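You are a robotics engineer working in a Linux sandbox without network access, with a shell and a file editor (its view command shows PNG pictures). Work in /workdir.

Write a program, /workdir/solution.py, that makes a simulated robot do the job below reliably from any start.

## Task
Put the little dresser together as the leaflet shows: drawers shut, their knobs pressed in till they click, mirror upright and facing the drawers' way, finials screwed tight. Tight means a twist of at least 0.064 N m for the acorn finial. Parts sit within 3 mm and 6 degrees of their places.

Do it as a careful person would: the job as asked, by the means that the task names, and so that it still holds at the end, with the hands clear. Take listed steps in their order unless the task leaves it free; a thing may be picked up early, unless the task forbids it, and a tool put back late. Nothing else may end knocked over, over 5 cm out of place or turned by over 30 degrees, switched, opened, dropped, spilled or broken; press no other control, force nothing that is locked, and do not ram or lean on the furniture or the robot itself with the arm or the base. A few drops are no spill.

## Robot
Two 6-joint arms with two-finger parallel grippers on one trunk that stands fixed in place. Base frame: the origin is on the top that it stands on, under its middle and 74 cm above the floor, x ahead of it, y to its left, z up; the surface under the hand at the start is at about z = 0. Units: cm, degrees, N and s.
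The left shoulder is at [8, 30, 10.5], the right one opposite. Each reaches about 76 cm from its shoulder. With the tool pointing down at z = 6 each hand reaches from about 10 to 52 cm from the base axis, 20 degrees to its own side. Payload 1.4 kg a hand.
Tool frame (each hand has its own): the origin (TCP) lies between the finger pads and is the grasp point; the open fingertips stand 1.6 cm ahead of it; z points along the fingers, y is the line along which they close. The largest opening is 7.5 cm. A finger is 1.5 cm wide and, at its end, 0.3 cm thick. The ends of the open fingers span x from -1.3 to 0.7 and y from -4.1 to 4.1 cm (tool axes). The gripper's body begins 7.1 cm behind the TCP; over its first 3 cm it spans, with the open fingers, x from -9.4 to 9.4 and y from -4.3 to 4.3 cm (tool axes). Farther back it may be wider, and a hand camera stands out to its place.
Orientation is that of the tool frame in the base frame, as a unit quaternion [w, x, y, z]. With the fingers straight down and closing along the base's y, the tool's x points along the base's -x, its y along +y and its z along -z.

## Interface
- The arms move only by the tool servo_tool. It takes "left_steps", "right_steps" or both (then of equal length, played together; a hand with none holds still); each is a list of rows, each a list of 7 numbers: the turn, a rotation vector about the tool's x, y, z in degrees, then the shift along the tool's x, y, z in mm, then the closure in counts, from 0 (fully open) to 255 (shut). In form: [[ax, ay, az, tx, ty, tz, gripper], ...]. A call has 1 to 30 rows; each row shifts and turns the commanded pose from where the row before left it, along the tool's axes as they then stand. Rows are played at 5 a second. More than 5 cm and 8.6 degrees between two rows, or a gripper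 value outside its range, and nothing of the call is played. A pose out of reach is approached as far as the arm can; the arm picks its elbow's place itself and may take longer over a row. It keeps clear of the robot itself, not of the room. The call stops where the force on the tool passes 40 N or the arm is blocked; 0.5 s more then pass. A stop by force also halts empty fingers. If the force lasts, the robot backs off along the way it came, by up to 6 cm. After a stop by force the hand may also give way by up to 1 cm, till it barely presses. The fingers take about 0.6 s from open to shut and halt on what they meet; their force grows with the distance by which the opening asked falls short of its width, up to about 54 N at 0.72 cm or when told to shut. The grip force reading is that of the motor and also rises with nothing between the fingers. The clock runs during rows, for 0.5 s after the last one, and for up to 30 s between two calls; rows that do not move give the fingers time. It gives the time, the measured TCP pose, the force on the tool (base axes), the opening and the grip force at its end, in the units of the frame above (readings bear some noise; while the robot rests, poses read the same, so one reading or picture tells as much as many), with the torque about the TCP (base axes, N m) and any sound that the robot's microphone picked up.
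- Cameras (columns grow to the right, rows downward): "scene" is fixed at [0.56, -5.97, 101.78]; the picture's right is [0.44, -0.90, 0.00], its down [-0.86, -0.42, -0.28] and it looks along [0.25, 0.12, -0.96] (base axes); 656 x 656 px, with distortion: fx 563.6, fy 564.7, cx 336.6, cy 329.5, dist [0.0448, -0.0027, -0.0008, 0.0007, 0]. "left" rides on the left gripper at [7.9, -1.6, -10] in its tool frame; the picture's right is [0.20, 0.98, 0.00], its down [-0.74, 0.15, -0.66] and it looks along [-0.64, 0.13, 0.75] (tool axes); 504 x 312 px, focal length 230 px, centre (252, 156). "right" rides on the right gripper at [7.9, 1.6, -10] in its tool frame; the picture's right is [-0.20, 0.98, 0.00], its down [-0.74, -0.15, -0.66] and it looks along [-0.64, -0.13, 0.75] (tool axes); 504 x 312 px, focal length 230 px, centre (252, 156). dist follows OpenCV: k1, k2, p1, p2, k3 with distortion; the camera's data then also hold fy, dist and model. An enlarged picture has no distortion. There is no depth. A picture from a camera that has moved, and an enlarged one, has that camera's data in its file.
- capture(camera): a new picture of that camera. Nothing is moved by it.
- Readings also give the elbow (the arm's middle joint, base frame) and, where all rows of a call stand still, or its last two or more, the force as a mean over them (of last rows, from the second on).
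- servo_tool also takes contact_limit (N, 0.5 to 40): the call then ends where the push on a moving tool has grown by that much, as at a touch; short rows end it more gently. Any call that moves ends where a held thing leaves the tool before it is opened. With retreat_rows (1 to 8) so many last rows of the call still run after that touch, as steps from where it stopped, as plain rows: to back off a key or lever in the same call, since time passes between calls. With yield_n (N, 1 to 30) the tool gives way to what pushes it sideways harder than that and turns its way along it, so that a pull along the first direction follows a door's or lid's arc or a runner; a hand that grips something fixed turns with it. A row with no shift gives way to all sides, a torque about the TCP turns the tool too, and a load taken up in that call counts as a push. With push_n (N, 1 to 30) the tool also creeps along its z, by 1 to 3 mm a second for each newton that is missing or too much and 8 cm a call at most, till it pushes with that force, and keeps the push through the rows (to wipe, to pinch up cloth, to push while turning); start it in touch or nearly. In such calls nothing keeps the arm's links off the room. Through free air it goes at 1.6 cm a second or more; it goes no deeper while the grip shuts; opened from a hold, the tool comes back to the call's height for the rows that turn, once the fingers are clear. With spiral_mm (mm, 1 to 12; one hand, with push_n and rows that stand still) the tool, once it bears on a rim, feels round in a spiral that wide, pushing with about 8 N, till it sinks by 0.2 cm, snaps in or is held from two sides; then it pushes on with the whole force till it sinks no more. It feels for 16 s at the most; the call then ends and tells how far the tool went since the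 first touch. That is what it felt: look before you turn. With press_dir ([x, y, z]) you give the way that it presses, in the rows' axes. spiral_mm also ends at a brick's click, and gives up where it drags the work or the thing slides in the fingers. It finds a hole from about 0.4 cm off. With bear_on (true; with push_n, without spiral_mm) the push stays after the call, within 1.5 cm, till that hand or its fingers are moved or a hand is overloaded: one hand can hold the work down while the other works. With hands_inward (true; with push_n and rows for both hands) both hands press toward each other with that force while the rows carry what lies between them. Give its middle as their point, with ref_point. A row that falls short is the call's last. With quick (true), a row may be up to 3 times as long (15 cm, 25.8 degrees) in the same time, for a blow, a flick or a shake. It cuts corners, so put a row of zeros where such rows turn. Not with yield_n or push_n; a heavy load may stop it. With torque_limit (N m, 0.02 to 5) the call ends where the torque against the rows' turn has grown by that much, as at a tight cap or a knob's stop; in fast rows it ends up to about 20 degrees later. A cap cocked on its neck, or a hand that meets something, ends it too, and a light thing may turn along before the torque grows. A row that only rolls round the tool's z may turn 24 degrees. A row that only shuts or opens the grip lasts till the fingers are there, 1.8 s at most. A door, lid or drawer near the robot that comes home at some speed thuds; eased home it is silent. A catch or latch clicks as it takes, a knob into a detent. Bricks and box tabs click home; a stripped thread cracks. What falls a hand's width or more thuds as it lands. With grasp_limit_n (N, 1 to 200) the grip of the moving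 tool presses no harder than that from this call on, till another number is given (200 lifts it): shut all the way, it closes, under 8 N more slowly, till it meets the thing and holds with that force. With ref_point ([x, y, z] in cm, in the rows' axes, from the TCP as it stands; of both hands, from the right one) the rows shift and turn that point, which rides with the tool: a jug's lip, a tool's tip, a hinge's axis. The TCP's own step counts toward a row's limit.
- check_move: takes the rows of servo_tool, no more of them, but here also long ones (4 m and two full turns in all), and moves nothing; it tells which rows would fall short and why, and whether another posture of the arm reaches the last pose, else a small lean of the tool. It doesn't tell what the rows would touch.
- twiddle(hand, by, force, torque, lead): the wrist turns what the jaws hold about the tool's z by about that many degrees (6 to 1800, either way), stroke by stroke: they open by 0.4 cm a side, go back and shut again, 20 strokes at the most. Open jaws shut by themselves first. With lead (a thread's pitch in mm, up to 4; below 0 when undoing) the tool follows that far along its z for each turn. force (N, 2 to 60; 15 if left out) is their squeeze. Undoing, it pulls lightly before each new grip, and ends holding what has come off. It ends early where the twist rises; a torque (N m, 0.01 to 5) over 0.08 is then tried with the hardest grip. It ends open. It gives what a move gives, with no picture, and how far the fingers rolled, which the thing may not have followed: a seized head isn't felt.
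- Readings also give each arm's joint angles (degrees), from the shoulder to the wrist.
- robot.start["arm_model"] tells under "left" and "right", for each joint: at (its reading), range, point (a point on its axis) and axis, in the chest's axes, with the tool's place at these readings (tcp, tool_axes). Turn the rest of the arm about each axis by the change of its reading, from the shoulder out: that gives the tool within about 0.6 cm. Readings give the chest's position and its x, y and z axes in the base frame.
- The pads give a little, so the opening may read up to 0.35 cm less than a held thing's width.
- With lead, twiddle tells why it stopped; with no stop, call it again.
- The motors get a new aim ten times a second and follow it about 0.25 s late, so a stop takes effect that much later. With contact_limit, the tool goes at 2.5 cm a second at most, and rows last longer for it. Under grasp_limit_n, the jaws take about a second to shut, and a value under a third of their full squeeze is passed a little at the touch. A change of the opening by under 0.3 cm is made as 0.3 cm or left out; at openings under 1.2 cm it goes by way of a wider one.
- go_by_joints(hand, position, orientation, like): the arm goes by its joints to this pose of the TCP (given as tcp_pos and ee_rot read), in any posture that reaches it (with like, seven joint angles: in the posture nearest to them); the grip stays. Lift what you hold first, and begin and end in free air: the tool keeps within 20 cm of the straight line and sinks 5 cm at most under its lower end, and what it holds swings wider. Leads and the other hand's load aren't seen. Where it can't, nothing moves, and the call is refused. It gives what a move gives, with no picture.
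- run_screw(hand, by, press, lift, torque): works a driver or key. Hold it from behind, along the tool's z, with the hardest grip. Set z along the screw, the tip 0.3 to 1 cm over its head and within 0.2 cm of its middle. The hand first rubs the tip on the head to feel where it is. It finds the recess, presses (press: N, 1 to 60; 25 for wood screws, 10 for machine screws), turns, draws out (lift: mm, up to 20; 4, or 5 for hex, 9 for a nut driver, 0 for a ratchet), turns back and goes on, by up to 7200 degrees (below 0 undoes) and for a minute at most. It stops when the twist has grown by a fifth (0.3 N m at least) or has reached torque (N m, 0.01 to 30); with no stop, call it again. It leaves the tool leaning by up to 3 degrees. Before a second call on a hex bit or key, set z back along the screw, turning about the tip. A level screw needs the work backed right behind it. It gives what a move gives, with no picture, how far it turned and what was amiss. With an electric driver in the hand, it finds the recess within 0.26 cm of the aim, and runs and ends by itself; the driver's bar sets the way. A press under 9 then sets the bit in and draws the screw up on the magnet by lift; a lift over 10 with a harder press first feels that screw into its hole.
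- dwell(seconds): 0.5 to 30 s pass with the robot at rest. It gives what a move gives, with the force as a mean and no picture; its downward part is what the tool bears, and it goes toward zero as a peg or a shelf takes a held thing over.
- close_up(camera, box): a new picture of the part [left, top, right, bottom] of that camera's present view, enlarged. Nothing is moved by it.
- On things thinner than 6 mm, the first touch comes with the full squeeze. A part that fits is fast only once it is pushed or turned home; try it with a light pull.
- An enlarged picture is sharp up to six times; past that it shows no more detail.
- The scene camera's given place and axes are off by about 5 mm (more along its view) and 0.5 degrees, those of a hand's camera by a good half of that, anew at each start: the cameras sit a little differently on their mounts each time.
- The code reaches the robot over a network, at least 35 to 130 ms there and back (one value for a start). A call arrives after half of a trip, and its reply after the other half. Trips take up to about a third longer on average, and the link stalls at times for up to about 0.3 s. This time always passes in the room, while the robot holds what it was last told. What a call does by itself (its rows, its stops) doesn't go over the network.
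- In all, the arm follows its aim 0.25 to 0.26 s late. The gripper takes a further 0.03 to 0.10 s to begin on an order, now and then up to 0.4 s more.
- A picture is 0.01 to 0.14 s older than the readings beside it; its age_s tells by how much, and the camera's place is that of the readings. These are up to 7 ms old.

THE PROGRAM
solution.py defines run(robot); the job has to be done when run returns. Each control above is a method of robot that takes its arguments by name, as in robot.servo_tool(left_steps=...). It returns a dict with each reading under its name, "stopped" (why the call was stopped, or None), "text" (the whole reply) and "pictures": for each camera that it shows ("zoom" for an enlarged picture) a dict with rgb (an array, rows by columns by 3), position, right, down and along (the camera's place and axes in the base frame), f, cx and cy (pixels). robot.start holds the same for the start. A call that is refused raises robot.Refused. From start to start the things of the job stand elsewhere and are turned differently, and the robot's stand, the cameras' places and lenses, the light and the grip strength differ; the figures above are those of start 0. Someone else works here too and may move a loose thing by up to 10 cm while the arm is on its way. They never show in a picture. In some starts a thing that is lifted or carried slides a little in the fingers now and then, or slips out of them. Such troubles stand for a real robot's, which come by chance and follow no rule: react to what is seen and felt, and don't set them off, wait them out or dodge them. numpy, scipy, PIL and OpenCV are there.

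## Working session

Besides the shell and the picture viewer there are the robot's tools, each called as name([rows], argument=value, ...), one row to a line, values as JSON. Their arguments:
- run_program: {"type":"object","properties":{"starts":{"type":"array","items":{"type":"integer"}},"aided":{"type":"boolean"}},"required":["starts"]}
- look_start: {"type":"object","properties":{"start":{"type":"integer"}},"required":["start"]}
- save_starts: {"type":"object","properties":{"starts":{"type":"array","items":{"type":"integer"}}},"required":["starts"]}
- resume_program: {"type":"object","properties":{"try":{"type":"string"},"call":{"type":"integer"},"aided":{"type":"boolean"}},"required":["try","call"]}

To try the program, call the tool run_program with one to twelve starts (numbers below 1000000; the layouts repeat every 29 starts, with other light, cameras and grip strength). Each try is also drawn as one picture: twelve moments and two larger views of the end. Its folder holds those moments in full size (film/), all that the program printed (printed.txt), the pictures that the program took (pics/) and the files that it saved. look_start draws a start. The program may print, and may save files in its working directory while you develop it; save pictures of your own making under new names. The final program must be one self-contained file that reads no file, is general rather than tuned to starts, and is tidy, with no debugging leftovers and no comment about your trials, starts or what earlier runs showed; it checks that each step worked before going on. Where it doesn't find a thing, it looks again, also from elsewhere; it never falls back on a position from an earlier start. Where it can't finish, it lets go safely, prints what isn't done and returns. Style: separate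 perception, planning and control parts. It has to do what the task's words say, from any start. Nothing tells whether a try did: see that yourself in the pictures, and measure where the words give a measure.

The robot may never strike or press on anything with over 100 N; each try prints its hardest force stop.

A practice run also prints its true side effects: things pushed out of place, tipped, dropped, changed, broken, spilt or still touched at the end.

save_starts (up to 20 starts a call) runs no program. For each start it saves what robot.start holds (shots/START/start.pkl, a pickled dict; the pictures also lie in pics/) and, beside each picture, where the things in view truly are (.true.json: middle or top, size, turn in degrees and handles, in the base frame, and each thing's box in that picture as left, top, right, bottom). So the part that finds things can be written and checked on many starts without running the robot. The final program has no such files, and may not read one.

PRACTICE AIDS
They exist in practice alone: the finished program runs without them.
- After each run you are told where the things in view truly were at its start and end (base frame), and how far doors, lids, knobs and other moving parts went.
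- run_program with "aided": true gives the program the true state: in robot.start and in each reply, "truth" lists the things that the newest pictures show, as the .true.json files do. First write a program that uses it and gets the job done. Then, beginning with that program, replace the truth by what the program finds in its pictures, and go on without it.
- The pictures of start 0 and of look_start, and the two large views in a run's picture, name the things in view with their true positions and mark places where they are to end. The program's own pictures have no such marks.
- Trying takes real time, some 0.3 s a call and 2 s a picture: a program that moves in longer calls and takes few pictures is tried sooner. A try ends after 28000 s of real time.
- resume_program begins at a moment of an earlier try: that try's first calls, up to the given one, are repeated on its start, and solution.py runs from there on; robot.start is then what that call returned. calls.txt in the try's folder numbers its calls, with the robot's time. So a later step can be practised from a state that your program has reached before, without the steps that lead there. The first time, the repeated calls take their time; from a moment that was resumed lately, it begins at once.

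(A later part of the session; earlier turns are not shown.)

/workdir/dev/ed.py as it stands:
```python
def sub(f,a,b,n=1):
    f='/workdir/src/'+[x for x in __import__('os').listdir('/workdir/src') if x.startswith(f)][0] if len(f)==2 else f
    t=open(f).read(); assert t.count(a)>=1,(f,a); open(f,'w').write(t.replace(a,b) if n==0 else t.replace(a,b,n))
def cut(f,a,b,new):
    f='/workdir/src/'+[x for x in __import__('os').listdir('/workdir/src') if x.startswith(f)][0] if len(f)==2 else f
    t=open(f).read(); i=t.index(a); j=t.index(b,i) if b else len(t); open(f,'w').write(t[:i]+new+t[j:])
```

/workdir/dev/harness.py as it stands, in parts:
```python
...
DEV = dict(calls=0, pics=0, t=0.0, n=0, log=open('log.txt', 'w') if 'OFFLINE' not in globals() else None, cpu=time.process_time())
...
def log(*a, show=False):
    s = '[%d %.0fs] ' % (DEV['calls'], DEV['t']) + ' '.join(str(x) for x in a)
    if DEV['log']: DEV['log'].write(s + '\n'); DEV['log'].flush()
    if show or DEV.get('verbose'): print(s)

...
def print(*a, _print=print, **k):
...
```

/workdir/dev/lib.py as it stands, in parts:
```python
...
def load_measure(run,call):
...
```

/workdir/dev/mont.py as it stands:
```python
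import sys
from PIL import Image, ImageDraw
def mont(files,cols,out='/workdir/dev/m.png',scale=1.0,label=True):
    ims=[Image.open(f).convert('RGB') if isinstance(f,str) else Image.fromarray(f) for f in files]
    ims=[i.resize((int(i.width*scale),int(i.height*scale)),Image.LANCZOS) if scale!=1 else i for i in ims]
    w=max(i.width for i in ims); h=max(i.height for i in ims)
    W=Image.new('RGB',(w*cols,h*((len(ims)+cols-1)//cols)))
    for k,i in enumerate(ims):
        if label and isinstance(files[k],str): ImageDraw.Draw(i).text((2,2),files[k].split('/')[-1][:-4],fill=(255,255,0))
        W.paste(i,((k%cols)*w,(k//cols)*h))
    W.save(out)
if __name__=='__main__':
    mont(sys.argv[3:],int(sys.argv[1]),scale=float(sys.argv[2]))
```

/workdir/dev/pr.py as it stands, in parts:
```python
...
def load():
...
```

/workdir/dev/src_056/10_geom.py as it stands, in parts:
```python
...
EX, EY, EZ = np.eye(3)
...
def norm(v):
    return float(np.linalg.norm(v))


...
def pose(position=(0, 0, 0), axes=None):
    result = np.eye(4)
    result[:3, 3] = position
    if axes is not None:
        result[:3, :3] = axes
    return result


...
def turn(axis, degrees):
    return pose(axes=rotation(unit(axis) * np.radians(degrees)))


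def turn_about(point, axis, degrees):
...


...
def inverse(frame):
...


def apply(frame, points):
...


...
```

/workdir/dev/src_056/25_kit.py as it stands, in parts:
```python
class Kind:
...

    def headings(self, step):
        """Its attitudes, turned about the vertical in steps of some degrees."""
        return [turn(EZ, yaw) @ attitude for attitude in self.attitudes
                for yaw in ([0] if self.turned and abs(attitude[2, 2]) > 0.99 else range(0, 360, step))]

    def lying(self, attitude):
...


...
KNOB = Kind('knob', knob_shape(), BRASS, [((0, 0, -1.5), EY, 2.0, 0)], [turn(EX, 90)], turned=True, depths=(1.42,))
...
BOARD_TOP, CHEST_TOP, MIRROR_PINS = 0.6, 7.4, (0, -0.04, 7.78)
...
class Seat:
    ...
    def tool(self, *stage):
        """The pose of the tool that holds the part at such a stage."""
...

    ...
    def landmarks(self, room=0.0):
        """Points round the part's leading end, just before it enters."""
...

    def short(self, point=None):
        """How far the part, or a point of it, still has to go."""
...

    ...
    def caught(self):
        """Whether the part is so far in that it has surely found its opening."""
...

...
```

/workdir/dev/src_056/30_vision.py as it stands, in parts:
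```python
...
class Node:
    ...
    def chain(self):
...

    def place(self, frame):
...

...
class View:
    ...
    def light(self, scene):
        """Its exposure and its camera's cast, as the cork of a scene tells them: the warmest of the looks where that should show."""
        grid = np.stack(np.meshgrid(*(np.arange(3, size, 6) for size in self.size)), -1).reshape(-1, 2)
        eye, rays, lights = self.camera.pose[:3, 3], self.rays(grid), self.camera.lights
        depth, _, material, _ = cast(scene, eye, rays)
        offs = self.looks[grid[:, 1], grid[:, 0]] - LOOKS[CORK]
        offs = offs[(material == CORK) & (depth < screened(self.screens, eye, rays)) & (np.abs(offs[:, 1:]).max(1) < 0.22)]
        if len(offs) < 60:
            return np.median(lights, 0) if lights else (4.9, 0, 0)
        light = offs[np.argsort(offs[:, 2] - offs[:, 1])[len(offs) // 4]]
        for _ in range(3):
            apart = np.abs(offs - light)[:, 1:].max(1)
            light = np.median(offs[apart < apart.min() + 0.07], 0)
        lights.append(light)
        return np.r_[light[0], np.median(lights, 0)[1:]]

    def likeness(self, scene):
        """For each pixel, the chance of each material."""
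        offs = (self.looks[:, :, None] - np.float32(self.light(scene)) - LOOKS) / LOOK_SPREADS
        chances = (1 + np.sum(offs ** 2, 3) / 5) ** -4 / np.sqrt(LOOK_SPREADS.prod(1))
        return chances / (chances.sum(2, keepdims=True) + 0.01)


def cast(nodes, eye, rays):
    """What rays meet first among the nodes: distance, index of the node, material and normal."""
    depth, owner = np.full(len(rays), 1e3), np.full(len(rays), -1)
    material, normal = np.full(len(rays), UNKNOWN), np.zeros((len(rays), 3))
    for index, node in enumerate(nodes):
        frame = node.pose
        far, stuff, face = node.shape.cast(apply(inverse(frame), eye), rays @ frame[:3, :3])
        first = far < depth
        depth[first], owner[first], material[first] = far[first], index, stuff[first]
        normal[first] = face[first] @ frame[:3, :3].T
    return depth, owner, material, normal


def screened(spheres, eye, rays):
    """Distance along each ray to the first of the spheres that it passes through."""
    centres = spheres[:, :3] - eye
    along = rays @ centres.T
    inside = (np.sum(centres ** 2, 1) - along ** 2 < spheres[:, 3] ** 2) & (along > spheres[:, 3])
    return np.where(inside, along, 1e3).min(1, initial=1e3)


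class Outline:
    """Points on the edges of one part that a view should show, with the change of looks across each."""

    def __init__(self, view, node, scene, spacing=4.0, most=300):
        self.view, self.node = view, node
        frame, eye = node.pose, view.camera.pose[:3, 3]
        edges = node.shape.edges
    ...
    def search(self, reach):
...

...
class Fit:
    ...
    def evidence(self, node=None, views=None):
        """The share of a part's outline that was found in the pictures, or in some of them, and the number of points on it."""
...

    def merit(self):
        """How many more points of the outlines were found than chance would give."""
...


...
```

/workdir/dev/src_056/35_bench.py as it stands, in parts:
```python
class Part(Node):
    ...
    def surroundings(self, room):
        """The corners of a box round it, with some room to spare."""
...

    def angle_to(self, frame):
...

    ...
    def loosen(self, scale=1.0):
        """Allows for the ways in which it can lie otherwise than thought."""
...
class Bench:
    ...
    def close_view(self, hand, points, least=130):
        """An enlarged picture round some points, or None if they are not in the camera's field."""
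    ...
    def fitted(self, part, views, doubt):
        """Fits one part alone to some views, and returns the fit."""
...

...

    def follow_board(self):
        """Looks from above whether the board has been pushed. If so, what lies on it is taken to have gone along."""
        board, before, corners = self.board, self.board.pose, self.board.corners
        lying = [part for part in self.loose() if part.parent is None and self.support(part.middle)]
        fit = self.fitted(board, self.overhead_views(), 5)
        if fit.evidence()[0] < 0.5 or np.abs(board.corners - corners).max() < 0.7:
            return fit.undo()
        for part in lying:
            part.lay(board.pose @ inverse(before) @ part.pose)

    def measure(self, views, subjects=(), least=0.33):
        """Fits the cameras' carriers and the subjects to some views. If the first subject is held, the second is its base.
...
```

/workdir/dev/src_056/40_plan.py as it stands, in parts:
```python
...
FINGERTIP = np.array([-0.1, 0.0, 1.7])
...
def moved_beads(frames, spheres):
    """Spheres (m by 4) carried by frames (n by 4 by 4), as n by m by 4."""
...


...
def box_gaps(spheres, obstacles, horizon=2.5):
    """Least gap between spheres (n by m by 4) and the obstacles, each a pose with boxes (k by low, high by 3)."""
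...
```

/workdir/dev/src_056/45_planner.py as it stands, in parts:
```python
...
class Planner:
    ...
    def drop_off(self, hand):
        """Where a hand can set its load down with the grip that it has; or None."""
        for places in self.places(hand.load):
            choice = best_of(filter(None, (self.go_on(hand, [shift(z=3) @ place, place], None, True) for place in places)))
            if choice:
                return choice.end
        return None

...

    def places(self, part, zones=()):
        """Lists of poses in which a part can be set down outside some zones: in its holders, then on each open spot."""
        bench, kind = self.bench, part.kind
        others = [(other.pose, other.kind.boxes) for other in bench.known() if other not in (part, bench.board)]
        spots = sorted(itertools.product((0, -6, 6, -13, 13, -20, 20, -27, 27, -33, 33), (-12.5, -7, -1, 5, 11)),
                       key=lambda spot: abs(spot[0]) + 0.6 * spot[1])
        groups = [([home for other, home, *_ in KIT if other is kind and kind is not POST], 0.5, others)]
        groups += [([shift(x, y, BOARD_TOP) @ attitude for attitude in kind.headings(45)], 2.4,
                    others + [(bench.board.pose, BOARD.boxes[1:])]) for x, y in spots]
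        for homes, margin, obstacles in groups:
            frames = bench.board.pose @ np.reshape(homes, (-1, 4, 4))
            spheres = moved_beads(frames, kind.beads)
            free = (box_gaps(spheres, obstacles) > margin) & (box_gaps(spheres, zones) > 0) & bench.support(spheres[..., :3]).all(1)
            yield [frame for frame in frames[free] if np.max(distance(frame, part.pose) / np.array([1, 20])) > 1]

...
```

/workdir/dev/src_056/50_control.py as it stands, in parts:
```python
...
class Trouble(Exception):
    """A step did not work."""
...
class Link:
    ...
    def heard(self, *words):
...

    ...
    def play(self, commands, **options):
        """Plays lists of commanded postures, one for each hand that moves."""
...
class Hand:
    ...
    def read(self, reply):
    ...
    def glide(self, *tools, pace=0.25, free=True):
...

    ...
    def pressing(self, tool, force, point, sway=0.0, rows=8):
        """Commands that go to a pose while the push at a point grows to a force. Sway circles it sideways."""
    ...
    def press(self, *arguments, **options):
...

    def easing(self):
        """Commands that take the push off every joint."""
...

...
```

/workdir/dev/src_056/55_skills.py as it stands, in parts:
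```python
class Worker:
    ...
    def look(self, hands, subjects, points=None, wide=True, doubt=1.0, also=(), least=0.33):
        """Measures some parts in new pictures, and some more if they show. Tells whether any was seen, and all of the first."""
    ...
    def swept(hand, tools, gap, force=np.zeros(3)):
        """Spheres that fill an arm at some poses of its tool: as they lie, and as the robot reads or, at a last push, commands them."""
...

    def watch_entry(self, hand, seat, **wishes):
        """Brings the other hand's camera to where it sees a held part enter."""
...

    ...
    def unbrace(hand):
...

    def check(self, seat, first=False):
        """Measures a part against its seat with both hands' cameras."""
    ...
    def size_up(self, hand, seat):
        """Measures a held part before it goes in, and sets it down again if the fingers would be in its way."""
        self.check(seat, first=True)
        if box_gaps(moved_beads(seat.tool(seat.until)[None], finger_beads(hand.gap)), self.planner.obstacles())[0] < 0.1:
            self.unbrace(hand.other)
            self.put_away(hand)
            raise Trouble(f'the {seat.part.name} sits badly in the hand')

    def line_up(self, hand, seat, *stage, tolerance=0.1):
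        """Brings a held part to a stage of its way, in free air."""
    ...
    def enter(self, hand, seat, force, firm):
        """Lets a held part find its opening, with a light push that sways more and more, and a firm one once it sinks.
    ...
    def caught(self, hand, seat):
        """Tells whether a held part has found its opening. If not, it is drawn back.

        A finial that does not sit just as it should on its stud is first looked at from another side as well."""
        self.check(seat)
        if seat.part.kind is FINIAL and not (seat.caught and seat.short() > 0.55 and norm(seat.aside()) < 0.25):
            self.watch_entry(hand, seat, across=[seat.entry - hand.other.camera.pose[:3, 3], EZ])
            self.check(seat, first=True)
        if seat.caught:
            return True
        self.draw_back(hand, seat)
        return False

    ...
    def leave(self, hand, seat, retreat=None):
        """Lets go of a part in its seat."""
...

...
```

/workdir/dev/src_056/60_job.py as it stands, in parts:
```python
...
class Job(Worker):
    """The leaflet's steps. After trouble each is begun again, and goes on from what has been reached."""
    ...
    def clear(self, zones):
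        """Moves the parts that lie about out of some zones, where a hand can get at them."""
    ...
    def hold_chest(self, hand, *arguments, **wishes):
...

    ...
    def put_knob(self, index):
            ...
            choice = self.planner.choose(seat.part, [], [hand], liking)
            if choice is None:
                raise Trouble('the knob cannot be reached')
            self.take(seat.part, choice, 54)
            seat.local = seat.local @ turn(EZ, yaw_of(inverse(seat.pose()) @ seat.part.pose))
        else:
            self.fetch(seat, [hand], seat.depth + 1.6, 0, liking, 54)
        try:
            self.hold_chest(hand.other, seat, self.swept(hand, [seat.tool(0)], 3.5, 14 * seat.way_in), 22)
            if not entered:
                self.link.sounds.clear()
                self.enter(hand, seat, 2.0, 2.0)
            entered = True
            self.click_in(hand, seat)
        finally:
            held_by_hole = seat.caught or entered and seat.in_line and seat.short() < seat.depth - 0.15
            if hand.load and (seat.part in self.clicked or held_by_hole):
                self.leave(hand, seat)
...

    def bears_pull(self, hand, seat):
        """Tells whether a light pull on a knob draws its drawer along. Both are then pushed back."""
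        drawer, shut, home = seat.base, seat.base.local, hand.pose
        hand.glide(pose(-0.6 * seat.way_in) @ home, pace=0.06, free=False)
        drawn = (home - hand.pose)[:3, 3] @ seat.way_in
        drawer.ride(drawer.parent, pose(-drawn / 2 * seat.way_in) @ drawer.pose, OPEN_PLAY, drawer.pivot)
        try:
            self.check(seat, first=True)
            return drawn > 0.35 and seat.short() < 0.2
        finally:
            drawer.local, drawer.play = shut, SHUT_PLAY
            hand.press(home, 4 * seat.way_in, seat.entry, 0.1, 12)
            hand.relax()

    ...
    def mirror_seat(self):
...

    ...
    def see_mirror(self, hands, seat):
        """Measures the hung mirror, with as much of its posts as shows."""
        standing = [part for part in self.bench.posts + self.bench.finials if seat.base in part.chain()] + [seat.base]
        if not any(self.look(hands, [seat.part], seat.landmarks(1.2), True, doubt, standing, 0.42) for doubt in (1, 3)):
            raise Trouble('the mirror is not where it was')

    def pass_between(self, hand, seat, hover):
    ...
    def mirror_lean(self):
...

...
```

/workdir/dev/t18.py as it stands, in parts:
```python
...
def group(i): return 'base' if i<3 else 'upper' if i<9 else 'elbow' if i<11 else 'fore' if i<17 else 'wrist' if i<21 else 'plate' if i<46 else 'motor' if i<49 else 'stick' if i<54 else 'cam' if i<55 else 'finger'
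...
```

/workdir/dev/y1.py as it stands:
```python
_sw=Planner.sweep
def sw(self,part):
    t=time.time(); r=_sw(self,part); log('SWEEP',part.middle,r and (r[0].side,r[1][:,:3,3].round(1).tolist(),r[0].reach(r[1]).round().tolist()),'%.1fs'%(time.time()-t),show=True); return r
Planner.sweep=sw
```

```bash
cd /workdir/dev; cat > t72.py <<'EOF'
from lib import *
DEV['verbose']=False
for c in sys.argv[2].split(','):
  for d,tilt in ((1,0),(3,0),(6,0),(1,12),(1,-12),(1,24),(1,-24)):
    job,views,subs=load_measure(sys.argv[1],int(c)); B=job.bench
    k=subs[0]; h=job.link.left; r=k.local.copy()
    k.place(turn_about(apply(k.pose,k.kind.head),h.pose[:3,1],tilt)@k.pose)
    for p in subs: p.loosen(d if p is k else 1)
    t=time.time();B.measure(views,subs); f=DEV['fit']
    print(c,d,tilt,'axis in hand',k.local[:3,2],'was',r[:3,2],'head',apply(k.local,k.kind.head),'%.2f/%d'%f.evidence(k),'merit %.0f'%f.merit(),'%.1fs'%(time.time()-t))
EOF
python3 t72.py 058_start411 296,369
cat > t73.py <<'EOF'
from lib import *
DEV['verbose']=False
for c in sys.argv[2].split(','):
  for lean in (None,12,0,-12):
    job,views,subs=load_measure(sys.argv[1],int(c)); B=job.bench
    seat=job.mirror_seat(); l0=job.mirror_lean()
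    if lean is not None: seat.part.place(seat.pose()@turn_about(MIRROR_PINS,EX,lean))
    for p in subs: p.loosen(1)
    t=time.time();seen=B.measure(views,subs,0.42); f=DEV['fit']
    print(c,lean,'was %.1f'%l0,'now %.1f'%job.mirror_lean(),B.mirror in seen,'%.2f/%d'%f.evidence(B.mirror),'merit %.0f'%f.merit(),'%.1fs'%(time.time()-t))
EOF
python3 t73.py 058_start430 1237,1250
```

```text
296 1 0 axis in hand [-0.53 -0.03  0.85] was [-0.58 -0.    0.82] head [ 0.   -0.09  2.04] 0.44/589 merit 573 1.4s
296 3 0 axis in hand [-0.29  0.05  0.96] was [-0.58 -0.    0.82] head [ 0.04 -0.02  2.31] 0.59/673 merit 548 1.2s
296 6 0 axis in hand [-0.28  0.04  0.96] was [-0.58 -0.    0.82] head [-0.13  0.03  2.22] 0.77/644 merit 732 1.7s
296 1 12 axis in hand [-0.29  0.03  0.96] was [-0.58 -0.    0.82] head [-0.11  0.02  2.18] 0.77/628 merit 734 0.8s
296 1 -12 axis in hand [-0.66 -0.01  0.75] was [-0.58 -0.    0.82] head [ 0.01 -0.08  1.92] 0.42/601 merit 573 1.4s
296 1 24 axis in hand [-0.27  0.04  0.96] was [-0.58 -0.    0.82] head [-0.08  0.05  1.68] 0.62/624 merit 557 1.2s
296 1 -24 axis in hand [-0.85 -0.02  0.53] was [-0.58 -0.    0.82] head [ 0.26 -0.06  0.98] 0.39/541 merit 514 1.4s
369 1 0 axis in hand [-0.29  0.05  0.95] was [-0.3   0.03  0.95] head [-0.12  0.02  2.17] 0.77/506 merit 536 0.6s
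369 3 0 axis in hand [-0.3   0.07  0.95] was [-0.3   0.03  0.95] head [-0.13  0.03  2.18] 0.63/510 merit 453 0.7s
369 6 0 axis in hand [-0.29  0.05  0.96] was [-0.3   0.03  0.95] head [-0.11  0.02  2.16] 0.77/509 merit 533 0.6s
369 1 12 axis in hand [-0.29  0.05  0.96] was [-0.3   0.03  0.95] head [-0.12  0.02  2.17] 0.77/507 merit 538 0.7s
369 1 -12 axis in hand [-0.34  0.05  0.94] was [-0.3   0.03  0.95] head [-0.15  0.03  2.19] 0.69/501 merit 468 0.4s
369 1 24 axis in hand [0.12 0.03 0.99] was [-0.3   0.03  0.95] head [-0.12  0.01  2.17] 0.00/0 merit 315 1.8s
369 1 -24 axis in hand [-0.6   0.04  0.8 ] was [-0.3   0.03  0.95] head [-0.43  0.08  2.38] 0.42/468 merit 372 0.8s
1237 None was 37.1 now 37.1 False 0.00/0 merit 221 2.0s
1237 12 was 37.1 now 12.0 False 0.00/0 merit 252 2.7s
1237 0 was 37.1 now -8.8 True 0.50/206 merit 296 0.8s
1237 -12 was 37.1 now -8.8 True 0.51/206 merit 297 0.8s
1250 None was 37.1 now 37.1 False 0.00/0 merit 256 2.1s
1250 12 was 37.1 now 12.0 False 0.00/0 merit 254 2.2s
1250 0 was 37.1 now -9.1 True 0.48/239 merit 343 1.6s
1250 -12 was 37.1 now -8.5 True 0.47/254 merit 277 0.7s
```

```bash
cd /workdir; python3 - <<'EOF'
import re,glob
import numpy as np
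for name in ('knob','finial'):
    v=[]
    for f in sorted(glob.glob('runs/05[0-9]_start*/log.txt')):
        L=open(f).read().split('\n')
        for a,b in zip(L,L[1:]):
            m=re.search(r'measure ([34]) +%s ev ([\d.]+)/(\d+)'%name,a)
            n=re.search(r'check %s in +(-?[\d.]+)'%name,b)
            if m and n and float(n.group(1))<-0.55: v.append((float(m.group(2)),int(m.group(3)),m.group(1),f[5:18],a[:6]))
    v.sort(); print(name,len(v),v[:10],np.median([x[0] for x in v]))
EOF
grep -h "mirror ev" runs/058_start430/log.txt | sed 's/  */ /g' | awk '{n=substr($1,2)+0; if(n>1100&&n<1225)print}' | grep -o "^\[[0-9]*\|mirror ev [^ ]* mv [^ ]*" | paste - - | tail -20
```

```text
knob 71 [(0.44, 589, '4', '058_start411/', '[296 4'), (0.72, 631, '4', '050_start27/l', '[271 4'), (0.75, 730, '4', '058_start427/', '[197 3'), (0.76, 310, '4', '050_start28/l', '[193 2'), (0.76, 315, '3', '058_start417/', '[184 2'), (0.76, 753, '4', '050_start23/l', '[192 2'), (0.77, 325, '3', '058_start416/', '[186 3'), (0.77, 352, '4', '058_start415/', '[232 3'), (0.77, 524, '4', '058_start416/', '[264 4'), (0.77, 568, '4', '055_start209/', '[354 6')] 0.8
finial 68 [(0.48, 376, '4', '050_start2/lo', '[864 1'), (0.52, 372, '4', '050_start25/l', '[591 8'), (0.53, 286, '4', '050_start28/l', '[821 1'), (0.56, 327, '4', '050_start9/lo', '[883 1'), (0.56, 378, '4', '055_start205/', '[558 8'), (0.57, 278, '4', '050_start27/l', '[1202 '), (0.57, 299, '4', '055_start226/', '[870 1'), (0.58, 286, '4', '055_start205/', '[830 1'), (0.59, 347, '4', '050_start27/l', '[687 1'), (0.6, 385, '4', '050_start28/l', '[592 8')] 0.75
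[1101	mirror ev 0.00/0 mv 0.01/0.2
[1109	mirror ev 0.00/0 mv 0.01/0.0
[1115	mirror ev 0.00/0 mv 0.03/0.2
[1121	mirror ev 0.00/0 mv 0.02/0.0
[1127	mirror ev 0.00/0 mv 0.00/0.0
[1133	mirror ev 0.00/0 mv 0.02/0.0
[1139	mirror ev 0.00/0 mv 0.01/0.1
[1145	mirror ev 0.00/0 mv 0.01/0.0
[1151	mirror ev 0.00/0 mv 0.03/0.2
[1157	mirror ev 0.00/0 mv 0.01/0.0
[1163	mirror ev 0.00/0 mv 0.02/0.0
[1169	mirror ev 0.00/0 mv 0.01/0.0
[1175	mirror ev 0.00/0 mv 0.01/0.0
[1181	mirror ev 0.00/0 mv 0.01/0.0
[1187	mirror ev 0.00/0 mv 0.03/0.1
[1195	mirror ev 0.00/0 mv 0.02/0.0
[1203	mirror ev 0.00/0 mv 0.01/0.0
[1211	mirror ev 0.00/0 mv 0.02/0.1
[1219	mirror ev 0.34/157 mv 3.29/25.1
```

```bash
cd /workdir/dev; cat ed.py; cat > e72.py <<'EOF'
from ed import *
cut('60','''        try:
            self.hold_chest(hand.other, seat, self.swept(hand, [seat.tool(0)], 3.5, 14 * seat.way_in), 22)''','''    def bears_pull(''','''        try:
            for _ in range(3):
                self.hold_chest(hand.other, seat, self.swept(hand, [seat.tool(0)], 3.5, 14 * seat.way_in), 22)
                if not entered:
                    self.link.sounds.clear()
                    self.enter(hand, seat, 2.0, 2.0)
                if self.click_in(hand, seat, entered):
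                    break
                self.watch_entry(hand, seat, across=seat.way_in)
                self.check(seat, first=True)
                entered = self.caught(hand, seat)
            else:
                raise Trouble('the knob did not click')
        finally:
            if hand.load and (entered or seat.part in self.clicked):
                self.leave(hand, seat)
        self.check(seat)
        self.unbrace(hand.other)

    def click_in(self, hand, seat, sure):
        """Presses a knob home, and tells whether it clicked. It is pressed hard only if it is sure to be in its hole.

        After many silent rounds of that, it will do if it bears a light pull."""
        with contextlib.suppress(Blocked):
            self.press_knob(hand, seat, sure)
        self.link.play({arm: arm.easing() for arm in self.link.hands})
        self.pressed += [seat.part] * sure
        if self.link.heard('snap', 'click') or self.pressed.count(seat.part) > 2 and self.bears_pull(hand, seat):
            self.clicked.append(seat.part)
            self.check(seat, first=True)
        return seat.part in self.clicked

    def press_knob(self, hand, seat, sure):
        """Presses harder and harder, till there is a click or the chest gives way. The other hand bears down and pushes back."""
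        other, start = hand.other, seat.entry
        for force in (8, 11, 14, 16, 18, 21) if sure else (5, 8, 11, 14):
            holding = -max(22, 10 + force) * EZ - 0.7 * max(force - 7, 0) * seat.way_in
            pushing = hand.pressing(seat.tool(0), force * seat.way_in, seat.entry, 0.05, 10)
            self.link.play({hand: np.vstack([pushing] + [pushing[-1]] * 4),
                            other: other.pressing(other.bracing, holding, apply(other.bracing, FINGERTIP))})
            if self.link.heard('snap', 'click'):
                return
            self.check(seat, first=force > 8)
            if norm(seat.entry - start) > 0.7 or force > 5 and not sure and not (seat.short() < 0.35 and seat.in_line):
                return

''')
sub('60','''        if not any(self.look(hands, [seat.part], seat.landmarks(1.2), True, doubt, standing, 0.42) for doubt in (1, 3)):
            raise Trouble('the mirror is not where it was')
''','''        for lean, doubt in ((np.clip(self.mirror_lean(), -14, 14), 1), (0, 1), (-11, 1), (11, 1), (0, 3)):
            seat.part.place(seat.pose() @ turn_about(MIRROR_PINS, EX, lean))
            if self.look(hands, [seat.part], seat.landmarks(1.2), True, doubt, standing, 0.42):
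                return
        raise Trouble('the mirror is not where it was')
''')
sub('55','''        self.check(seat, first=True)
        if box_gaps(moved_beads(seat.tool(seat.until)''','''        self.check(seat, first=True)
        if seat.part.kind is KNOB and self.bench.follow_tilt(hand):
            raise Trouble('the knob has turned in the fingers')
        if box_gaps(moved_beads(seat.tool(seat.until)''')
sub('55','''        if seat.caught:
            return True
        self.draw_back''','''        if seat.caught or seat.part.kind is KNOB and self.link.heard('snap', 'click'):
            return True
        self.draw_back''')
sub('35','''    def follow_board(self):''','''    def follow_tilt(self, hand):
        """Looks from the other hand whether a turned part has tilted between a hand's pads. If so, it notes that and tells."""
        part, view = hand.load, self.close_view(hand.other, hand.load.surroundings(1.0))
        held, best = part.pose, (0.45, 0, None)
        for tilt in (0, 12, -12, 24, -24) if view else ():
            part.place(turn_about(apply(held, part.kind.head), hand.pose[:3, 1], tilt) @ held)
            share, count = self.fitted(part, [view], 1.5).evidence()
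            if count >= 80 and share - 0.15 * bool(tilt) > best[0]:
                best = share - 0.15 * bool(tilt), part.angle_to(held), part.pose
        part.place(best[2] if best[1] > 8 else held)
        return best[1] > 8

    def follow_board(self):''')
sub('45','''        """Where a hand can set its load down with the grip that it has; or None."""
        for places in self.places(hand.load):
''','''        """Where a hand can set its load down with the grip that it has; or None. A turned part may be set down at a tilt."""
        tilts = (0, 22, -22, 45, -45) if hand.load.kind.turned else (0,)
        for places in itertools.chain.from_iterable(self.places(hand.load, tilt=tilt) for tilt in tilts):
''')
sub('45','def places(self, part, zones=()):','def places(self, part, zones=(), tilt=0):')
sub('45','for attitude in kind.headings(45)], 2.4,','for attitude in kind.headings(45, tilt)], 2.4,')
sub('25','''    def headings(self, step):
        """Its attitudes, turned about the vertical in steps of some degrees."""
        return [turn(EZ, yaw) @ attitude for attitude in self.attitudes
''','''    def headings(self, step, tilt=0):
        """Its attitudes, tilted if so wished, and turned about the vertical in steps of some degrees."""
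        attitudes = [self.lying(turn(EX, tilt) @ attitude) @ turn(EX, 0) for attitude in self.attitudes] if tilt else self.attitudes
        return [turn(EZ, yaw) @ attitude for attitude in attitudes
'''.replace(" @ turn(EX, 0)",""))
EOF
python3 e72.py; grep -n "def heard" -B3 -A8 ../src/50_control.py; grep -n "sounds" ../src/*.py; grep -n "click_in\|press_knob\|see_mirror\|size_up" harness.py y1.py mock*.py
```

```text
def sub(f,a,b,n=1):
    f='/workdir/src/'+[x for x in __import__('os').listdir('/workdir/src') if x.startswith(f)][0] if len(f)==2 else f
    t=open(f).read(); assert t.count(a)>=1,(f,a); open(f,'w').write(t.replace(a,b) if n==0 else t.replace(a,b,n))
def cut(f,a,b,new):
    f='/workdir/src/'+[x for x in __import__('os').listdir('/workdir/src') if x.startswith(f)][0] if len(f)==2 else f
    t=open(f).read(); i=t.index(a); j=t.index(b,i) if b else len(t); open(f,'w').write(t[:i]+new+t[j:])
131-        self.sounds += re.findall(r'\w+', str(reply.get('heard') or '').lower())
132-        return reply
133-
134:    def heard(self, *words):
135-        return any(word in self.sounds for word in words)
136-
137-    def picture(self, camera, box=None):
138-        if box is None:
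139-            return self.call('capture', camera=camera)['pictures'][camera]
140-        return self.call('close_up', camera=camera, box=[float(side) for side in box])['pictures']['zoom']
141-
142-    def play(self, commands, **options):
../src/50_control.py:121:        self.robot, self.sounds = robot, []
../src/50_control.py:131:        self.sounds += re.findall(r'\w+', str(reply.get('heard') or '').lower())
../src/50_control.py:135:        return any(word in self.sounds for word in words)
../src/60_job.py:161:                    self.link.sounds.clear()
../src/60_job.py:296:            self.link.sounds.clear()
```

```bash
cd /workdir/dev; cat > t74.py <<'EOF'
from lib import *
DEV['verbose']=False
job,views,subs=load_measure('058_start411',389)
h=job.link.left; t=time.time(); e=job.planner.drop_off(h); print(e, time.time()-t)
if e is not None: print('tool',e@inverse(h.load.local))
import glob
for run in sorted(glob.glob('/workdir/runs/058_start*')):
    L=open(run+'/log.txt').read().split('\n')
    for a,b in zip(L,L[1:]):
        m=re.search(r'\[ *(\d+).*measure 4 +knob ev',a); n=re.search(r'check knob in +(-?[\d.]+)',b)
        if m and n and float(n.group(1))<-0.55:
            job,views,subs=load_measure(run,int(m.group(1))); B=job.bench
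            for p in subs: p.loosen(1)
            B.measure(views,subs)
            B.close_view=lambda *a: views[3]
            t=time.time(); r=B.follow_tilt(job.link.left); print(run[-3:],m.group(1),r,'%.2f/%d'%B.fitted(subs[0],[views[3]],1).evidence(),'%.1fs'%(time.time()-t))
EOF
python3 t74.py; cat mk.sh; (W=250 ./mk.sh "y1.py" 0 5 2>&1 | tail -12)
```

```text
[[-0.06  0.76  0.64 22.53]
 [ 0.44  0.6  -0.67 -0.52]
 [-0.9   0.24 -0.37  1.22]
 [ 0.    0.    0.    1.  ]] 0.49843358993530273
tool [[-0.24  0.79  0.56 20.35]
 [ 0.63  0.57 -0.53  1.67]
 [-0.74  0.22 -0.63  3.05]
 [ 0.    0.    0.    1.  ]]
409 184 False 0.00/0 0.0s
411 296 True 0.79/272 0.3s
412 274 False 0.80/188 0.3s
415 232 False 0.00/0 0.0s
416 264 False 0.83/185 0.2s
417 262 False 0.81/183 0.2s
422 241 False 0.75/320 0.3s
422 333 False 0.84/158 0.2s
427 197 False 0.72/320 0.3s
427 292 False 0.75/212 0.3s
428 229 False 0.75/264 0.3s
430 347 False 0.00/0 0.0s
431 198 False 0.00/0 0.0s
431 278 False 0.86/19 0.1s
434 189 False 0.00/0 0.0s
#!/bin/bash
# mk.sh "extras" starts...
x=$1; shift; a=(); b=(); i=0; for s in "$@"; do if ((i++%2)); then b+=($s); else a+=($s); fi; done
cd /workdir/dev; (python3 mock.py $x ${a[@]} > /tmp/a.txt 2>&1 & python3 mock.py $x ${b[@]} > /tmp/b.txt 2>&1; wait)
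cat /tmp/a.txt /tmp/b.txt | sed 's/\[[0-9]* [0-9]*s\] TIGHT [a-z]* \(0.[0-3]\|-0.[0-2]\) .*//' | tr -d '\n' | sed 's/wall [0-9]*/\n/g; s/  */ /g; s/\[ /[/g; s/ \]/]/g' | tr -d "'" | cut -c1-${W:-700}
S0 [73 160s] MOVE knob left [[-32.0, 0.0], [1.0, -12.0]][104 241s] FAILED knob 1 AttributeError("Mock object has no attribute close_up")[104 241s] Traceback (most recent call last): File "/workdir/dev/harness.py", line 136, in run try: job.attempt(na
S5 [89 203s] FAILED knob 1 AttributeError("Mock object has no attribute close_up")[89 203s] Traceback (most recent call last): File "/workdir/dev/harness.py", line 136, in run try: job.attempt(name, step) if hasattr(job, attempt) else step() ~~~~~~~~
```

```bash
cd /workdir/dev; grep -n "Bench\.\|snap\|heard" mock.py | cut -c1-200; sed -i 's/^Bench.follow_load *=/Bench.follow_tilt=lambda self,hand: False\n&/' mock.py; grep -n follow_tilt mock.py
```

```text
20:        s.t+=n*0.2+0.6; r['t']=s.t; r.update(left_force=0,right_force=0,text=''); r['heard']='snap'; return r
50:Bench.missing=lambda self,parts: []
51:Bench.follow_load=lambda self,hand: 0.0
51:Bench.follow_tilt=lambda self,hand: False
```

```bash
cd /workdir/dev; (W=250 ./mk.sh "y1.py" 0 5 2>&1 | tail -12); cd ..; grep -n "^.*== " runs/058_start430/log.txt | head -20; ls runs/058_start430 | grep state; cat dev/build.py
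```

```text
S0 [73 160s] MOVE knob left [[-32.0, 0.0], [1.0, -12.0]][115 261s] MOVE knob left [[-32.0, -8.0], [0.0, -13.0]][419 1050s] end pics 167 cpu 20 
S5 [100 223s] MOVE knob left [[-32.0, -8.0], [-32.0, 1.0]][245 587s] MOVE finial right [[29.0, -16.0], [0.0, -11.0]][415 1027s] end pics 167 cpu 22 
1:[0 0s] == survey
30:[16 46s] == chest
107:[87 176s] == drawer 1
156:[147 270s] == drawer 2
212:[213 363s] == knob 1
337:[378 582s] == knob 2
409:[463 699s] == rail
508:[581 900s] == post 1
558:[639 995s] == post 2
605:[688 1080s] == mirror
685:[777 1210s] == finial 1
886:[991 1718s] == finial 2
1102:[1229 2327s] == drawers shut
1109:[1234 2348s] == mirror upright
state_chest_16.pkl
state_drawer1_87.pkl
state_drawer2_147.pkl
state_drawersshut_1229.pkl
state_finial1_777.pkl
state_finial2_991.pkl
state_knob1_213.pkl
state_knob2_378.pkl
state_mirror_688.pkl
state_mirrorupright_1234.pkl
state_post1_581.pkl
state_post2_639.pkl
state_rail_463.pkl
state_survey_0.pkl
import sys,glob,base64,zlib,re
# usage: build.py final | [last=STEP] [resume=runs/X/state_name_call.pkl] [extra.py ...]
t=''.join(open(f).read() for f in sorted(glob.glob('/workdir/src/*.py')))
if 'final' not in sys.argv:
    t+=open('/workdir/dev/harness.py').read()
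    for a in sys.argv[1:]:
        if a.startswith('last='): t+='\nLAST=%r\n'%a[5:]
        elif a.startswith('first='): t+='\nFIRST=%r\n'%a[6:]
        elif a.startswith('resume='):
            f=glob.glob(a[7:]+'*')[0]; c=int(re.findall(r'(\d+)\.pkl',f)[0]); print(f,'call',c)
            t+='\nRESUME=%r\nRESUME_CALL=%d\n'%(base64.b64encode(zlib.compress(open(f,'rb').read())).decode(),c)
        else: t+='\n'+open(a).read()
open('/workdir/solution.py','w').write(t.rstrip('\n')+'\n'); compile(t,'solution.py','exec')
```

```bash
cd /workdir; cat > dev/x_knobtest.py <<'EOF'
_enter, _press_knob, _tested = Job.enter, Job.press_knob, set()
def _false_enter(self, hand, seat, force, firm):
    if seat.part is not self.bench.knobs[1] or 'enter' in _tested: return _enter(self, hand, seat, force, firm)
    _tested.add('enter'); log('TEST false catch')
    self.size_up(hand, seat); seat.offset = 0.75 * (seat.base.pose[:3, 0] @ seat.pose()[:3, :3])
    self.line_up(hand, seat, seat.depth + 0.35, 1, 1)
    hand.glide(seat.tool(seat.depth - 0.15, 1, 1), pace=0.06, free=False)
    _tested.add('off'); seat.keep = seat.local; seat.local = seat.local @ pose(seat.offset); seat.offset = 0 * seat.offset
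def _short_press(self, hand, seat, sure):
    if 'off' in _tested:
        _tested.remove('off')
        try: return _press_knob(self, hand, seat, sure)
        finally: seat.local = seat.keep
    if 'press' in _tested: return _press_knob(self, hand, seat, sure)
    _tested.add('press'); log('TEST short press')
    hand.press(seat.tool(0), 3 * seat.way_in, seat.entry, 0.05, 10)
Job.enter, Job.press_knob = _false_enter, _short_press
EOF
grep -n "^def log\|^def say" dev/harness.py; rm -rf dev/src_059; cp -r src dev/src_059; python3 dev/build.py dev/x_knobtest.py; for d in runs/055_start*; do rm -f $d/p*.png $d/m*.pkl $d/state_*.pkl; done; for d in runs/058_start*; do case $d in *411|*430) ;; *) rm -f $d/p[0-9]*.png $d/m*.pkl $d/state_*.pkl;; esac; done; du -sh runs; df -h /workdir | tail -1; cd dev; W=250 ./mk.sh "y1.py x_knobtest.py" 1 2>&1 | tail -3
```

```text
10:def log(*a, show=False):
3.1G	runs
/dev/vda        252G  4.8G   77G   6% /
S17 [2 8s] MOVE finial right [[12.0, -1.0], [31.0, -13.0]][118 270s] MOVE knob left [[-32.0, -8.0], [-32.0, 1.0]][424 1051s] end pics 167 cpu 26 
S18 [99 224s] MOVE knob left [[-32.0, -8.0], [-32.0, 1.0]][252 615s] MOVE finial right [[29.0, -9.0], [-1.0, -11.0]][424 1058s] end pics 167 cpu 27 
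S19 [2 10s] MOVE finial right [[14.0, -1.0], [32.0, -7.0]][118 279s] MOVE knob left [[-32.0, -8.0], [-31.0, 1.0]][419 1054s] end pics 167 cpu 24 
```

```bash
cd /workdir; cat /tmp/a.txt | tail -3 | cut -c1-300; grep -c "end pics" /tmp/b.txt; grep -E "FAILED|TROUBLE" /tmp/b.txt | cut -c1-200; grep -c _false_enter solution.py
```

```text
S1 [99 220s] MOVE knob left [[-32.0, -8.0], [-32.0, 1.0]]
[247 581s] MOVE finial right [[26.0, -6.0], [1.0, -14.0]]
[417 1029s] end pics 165 cpu 22 wall 23
20
[337 830s] FAILED finial 2 AttributeError("'Mock' object has no attribute 'capture'")
2
```

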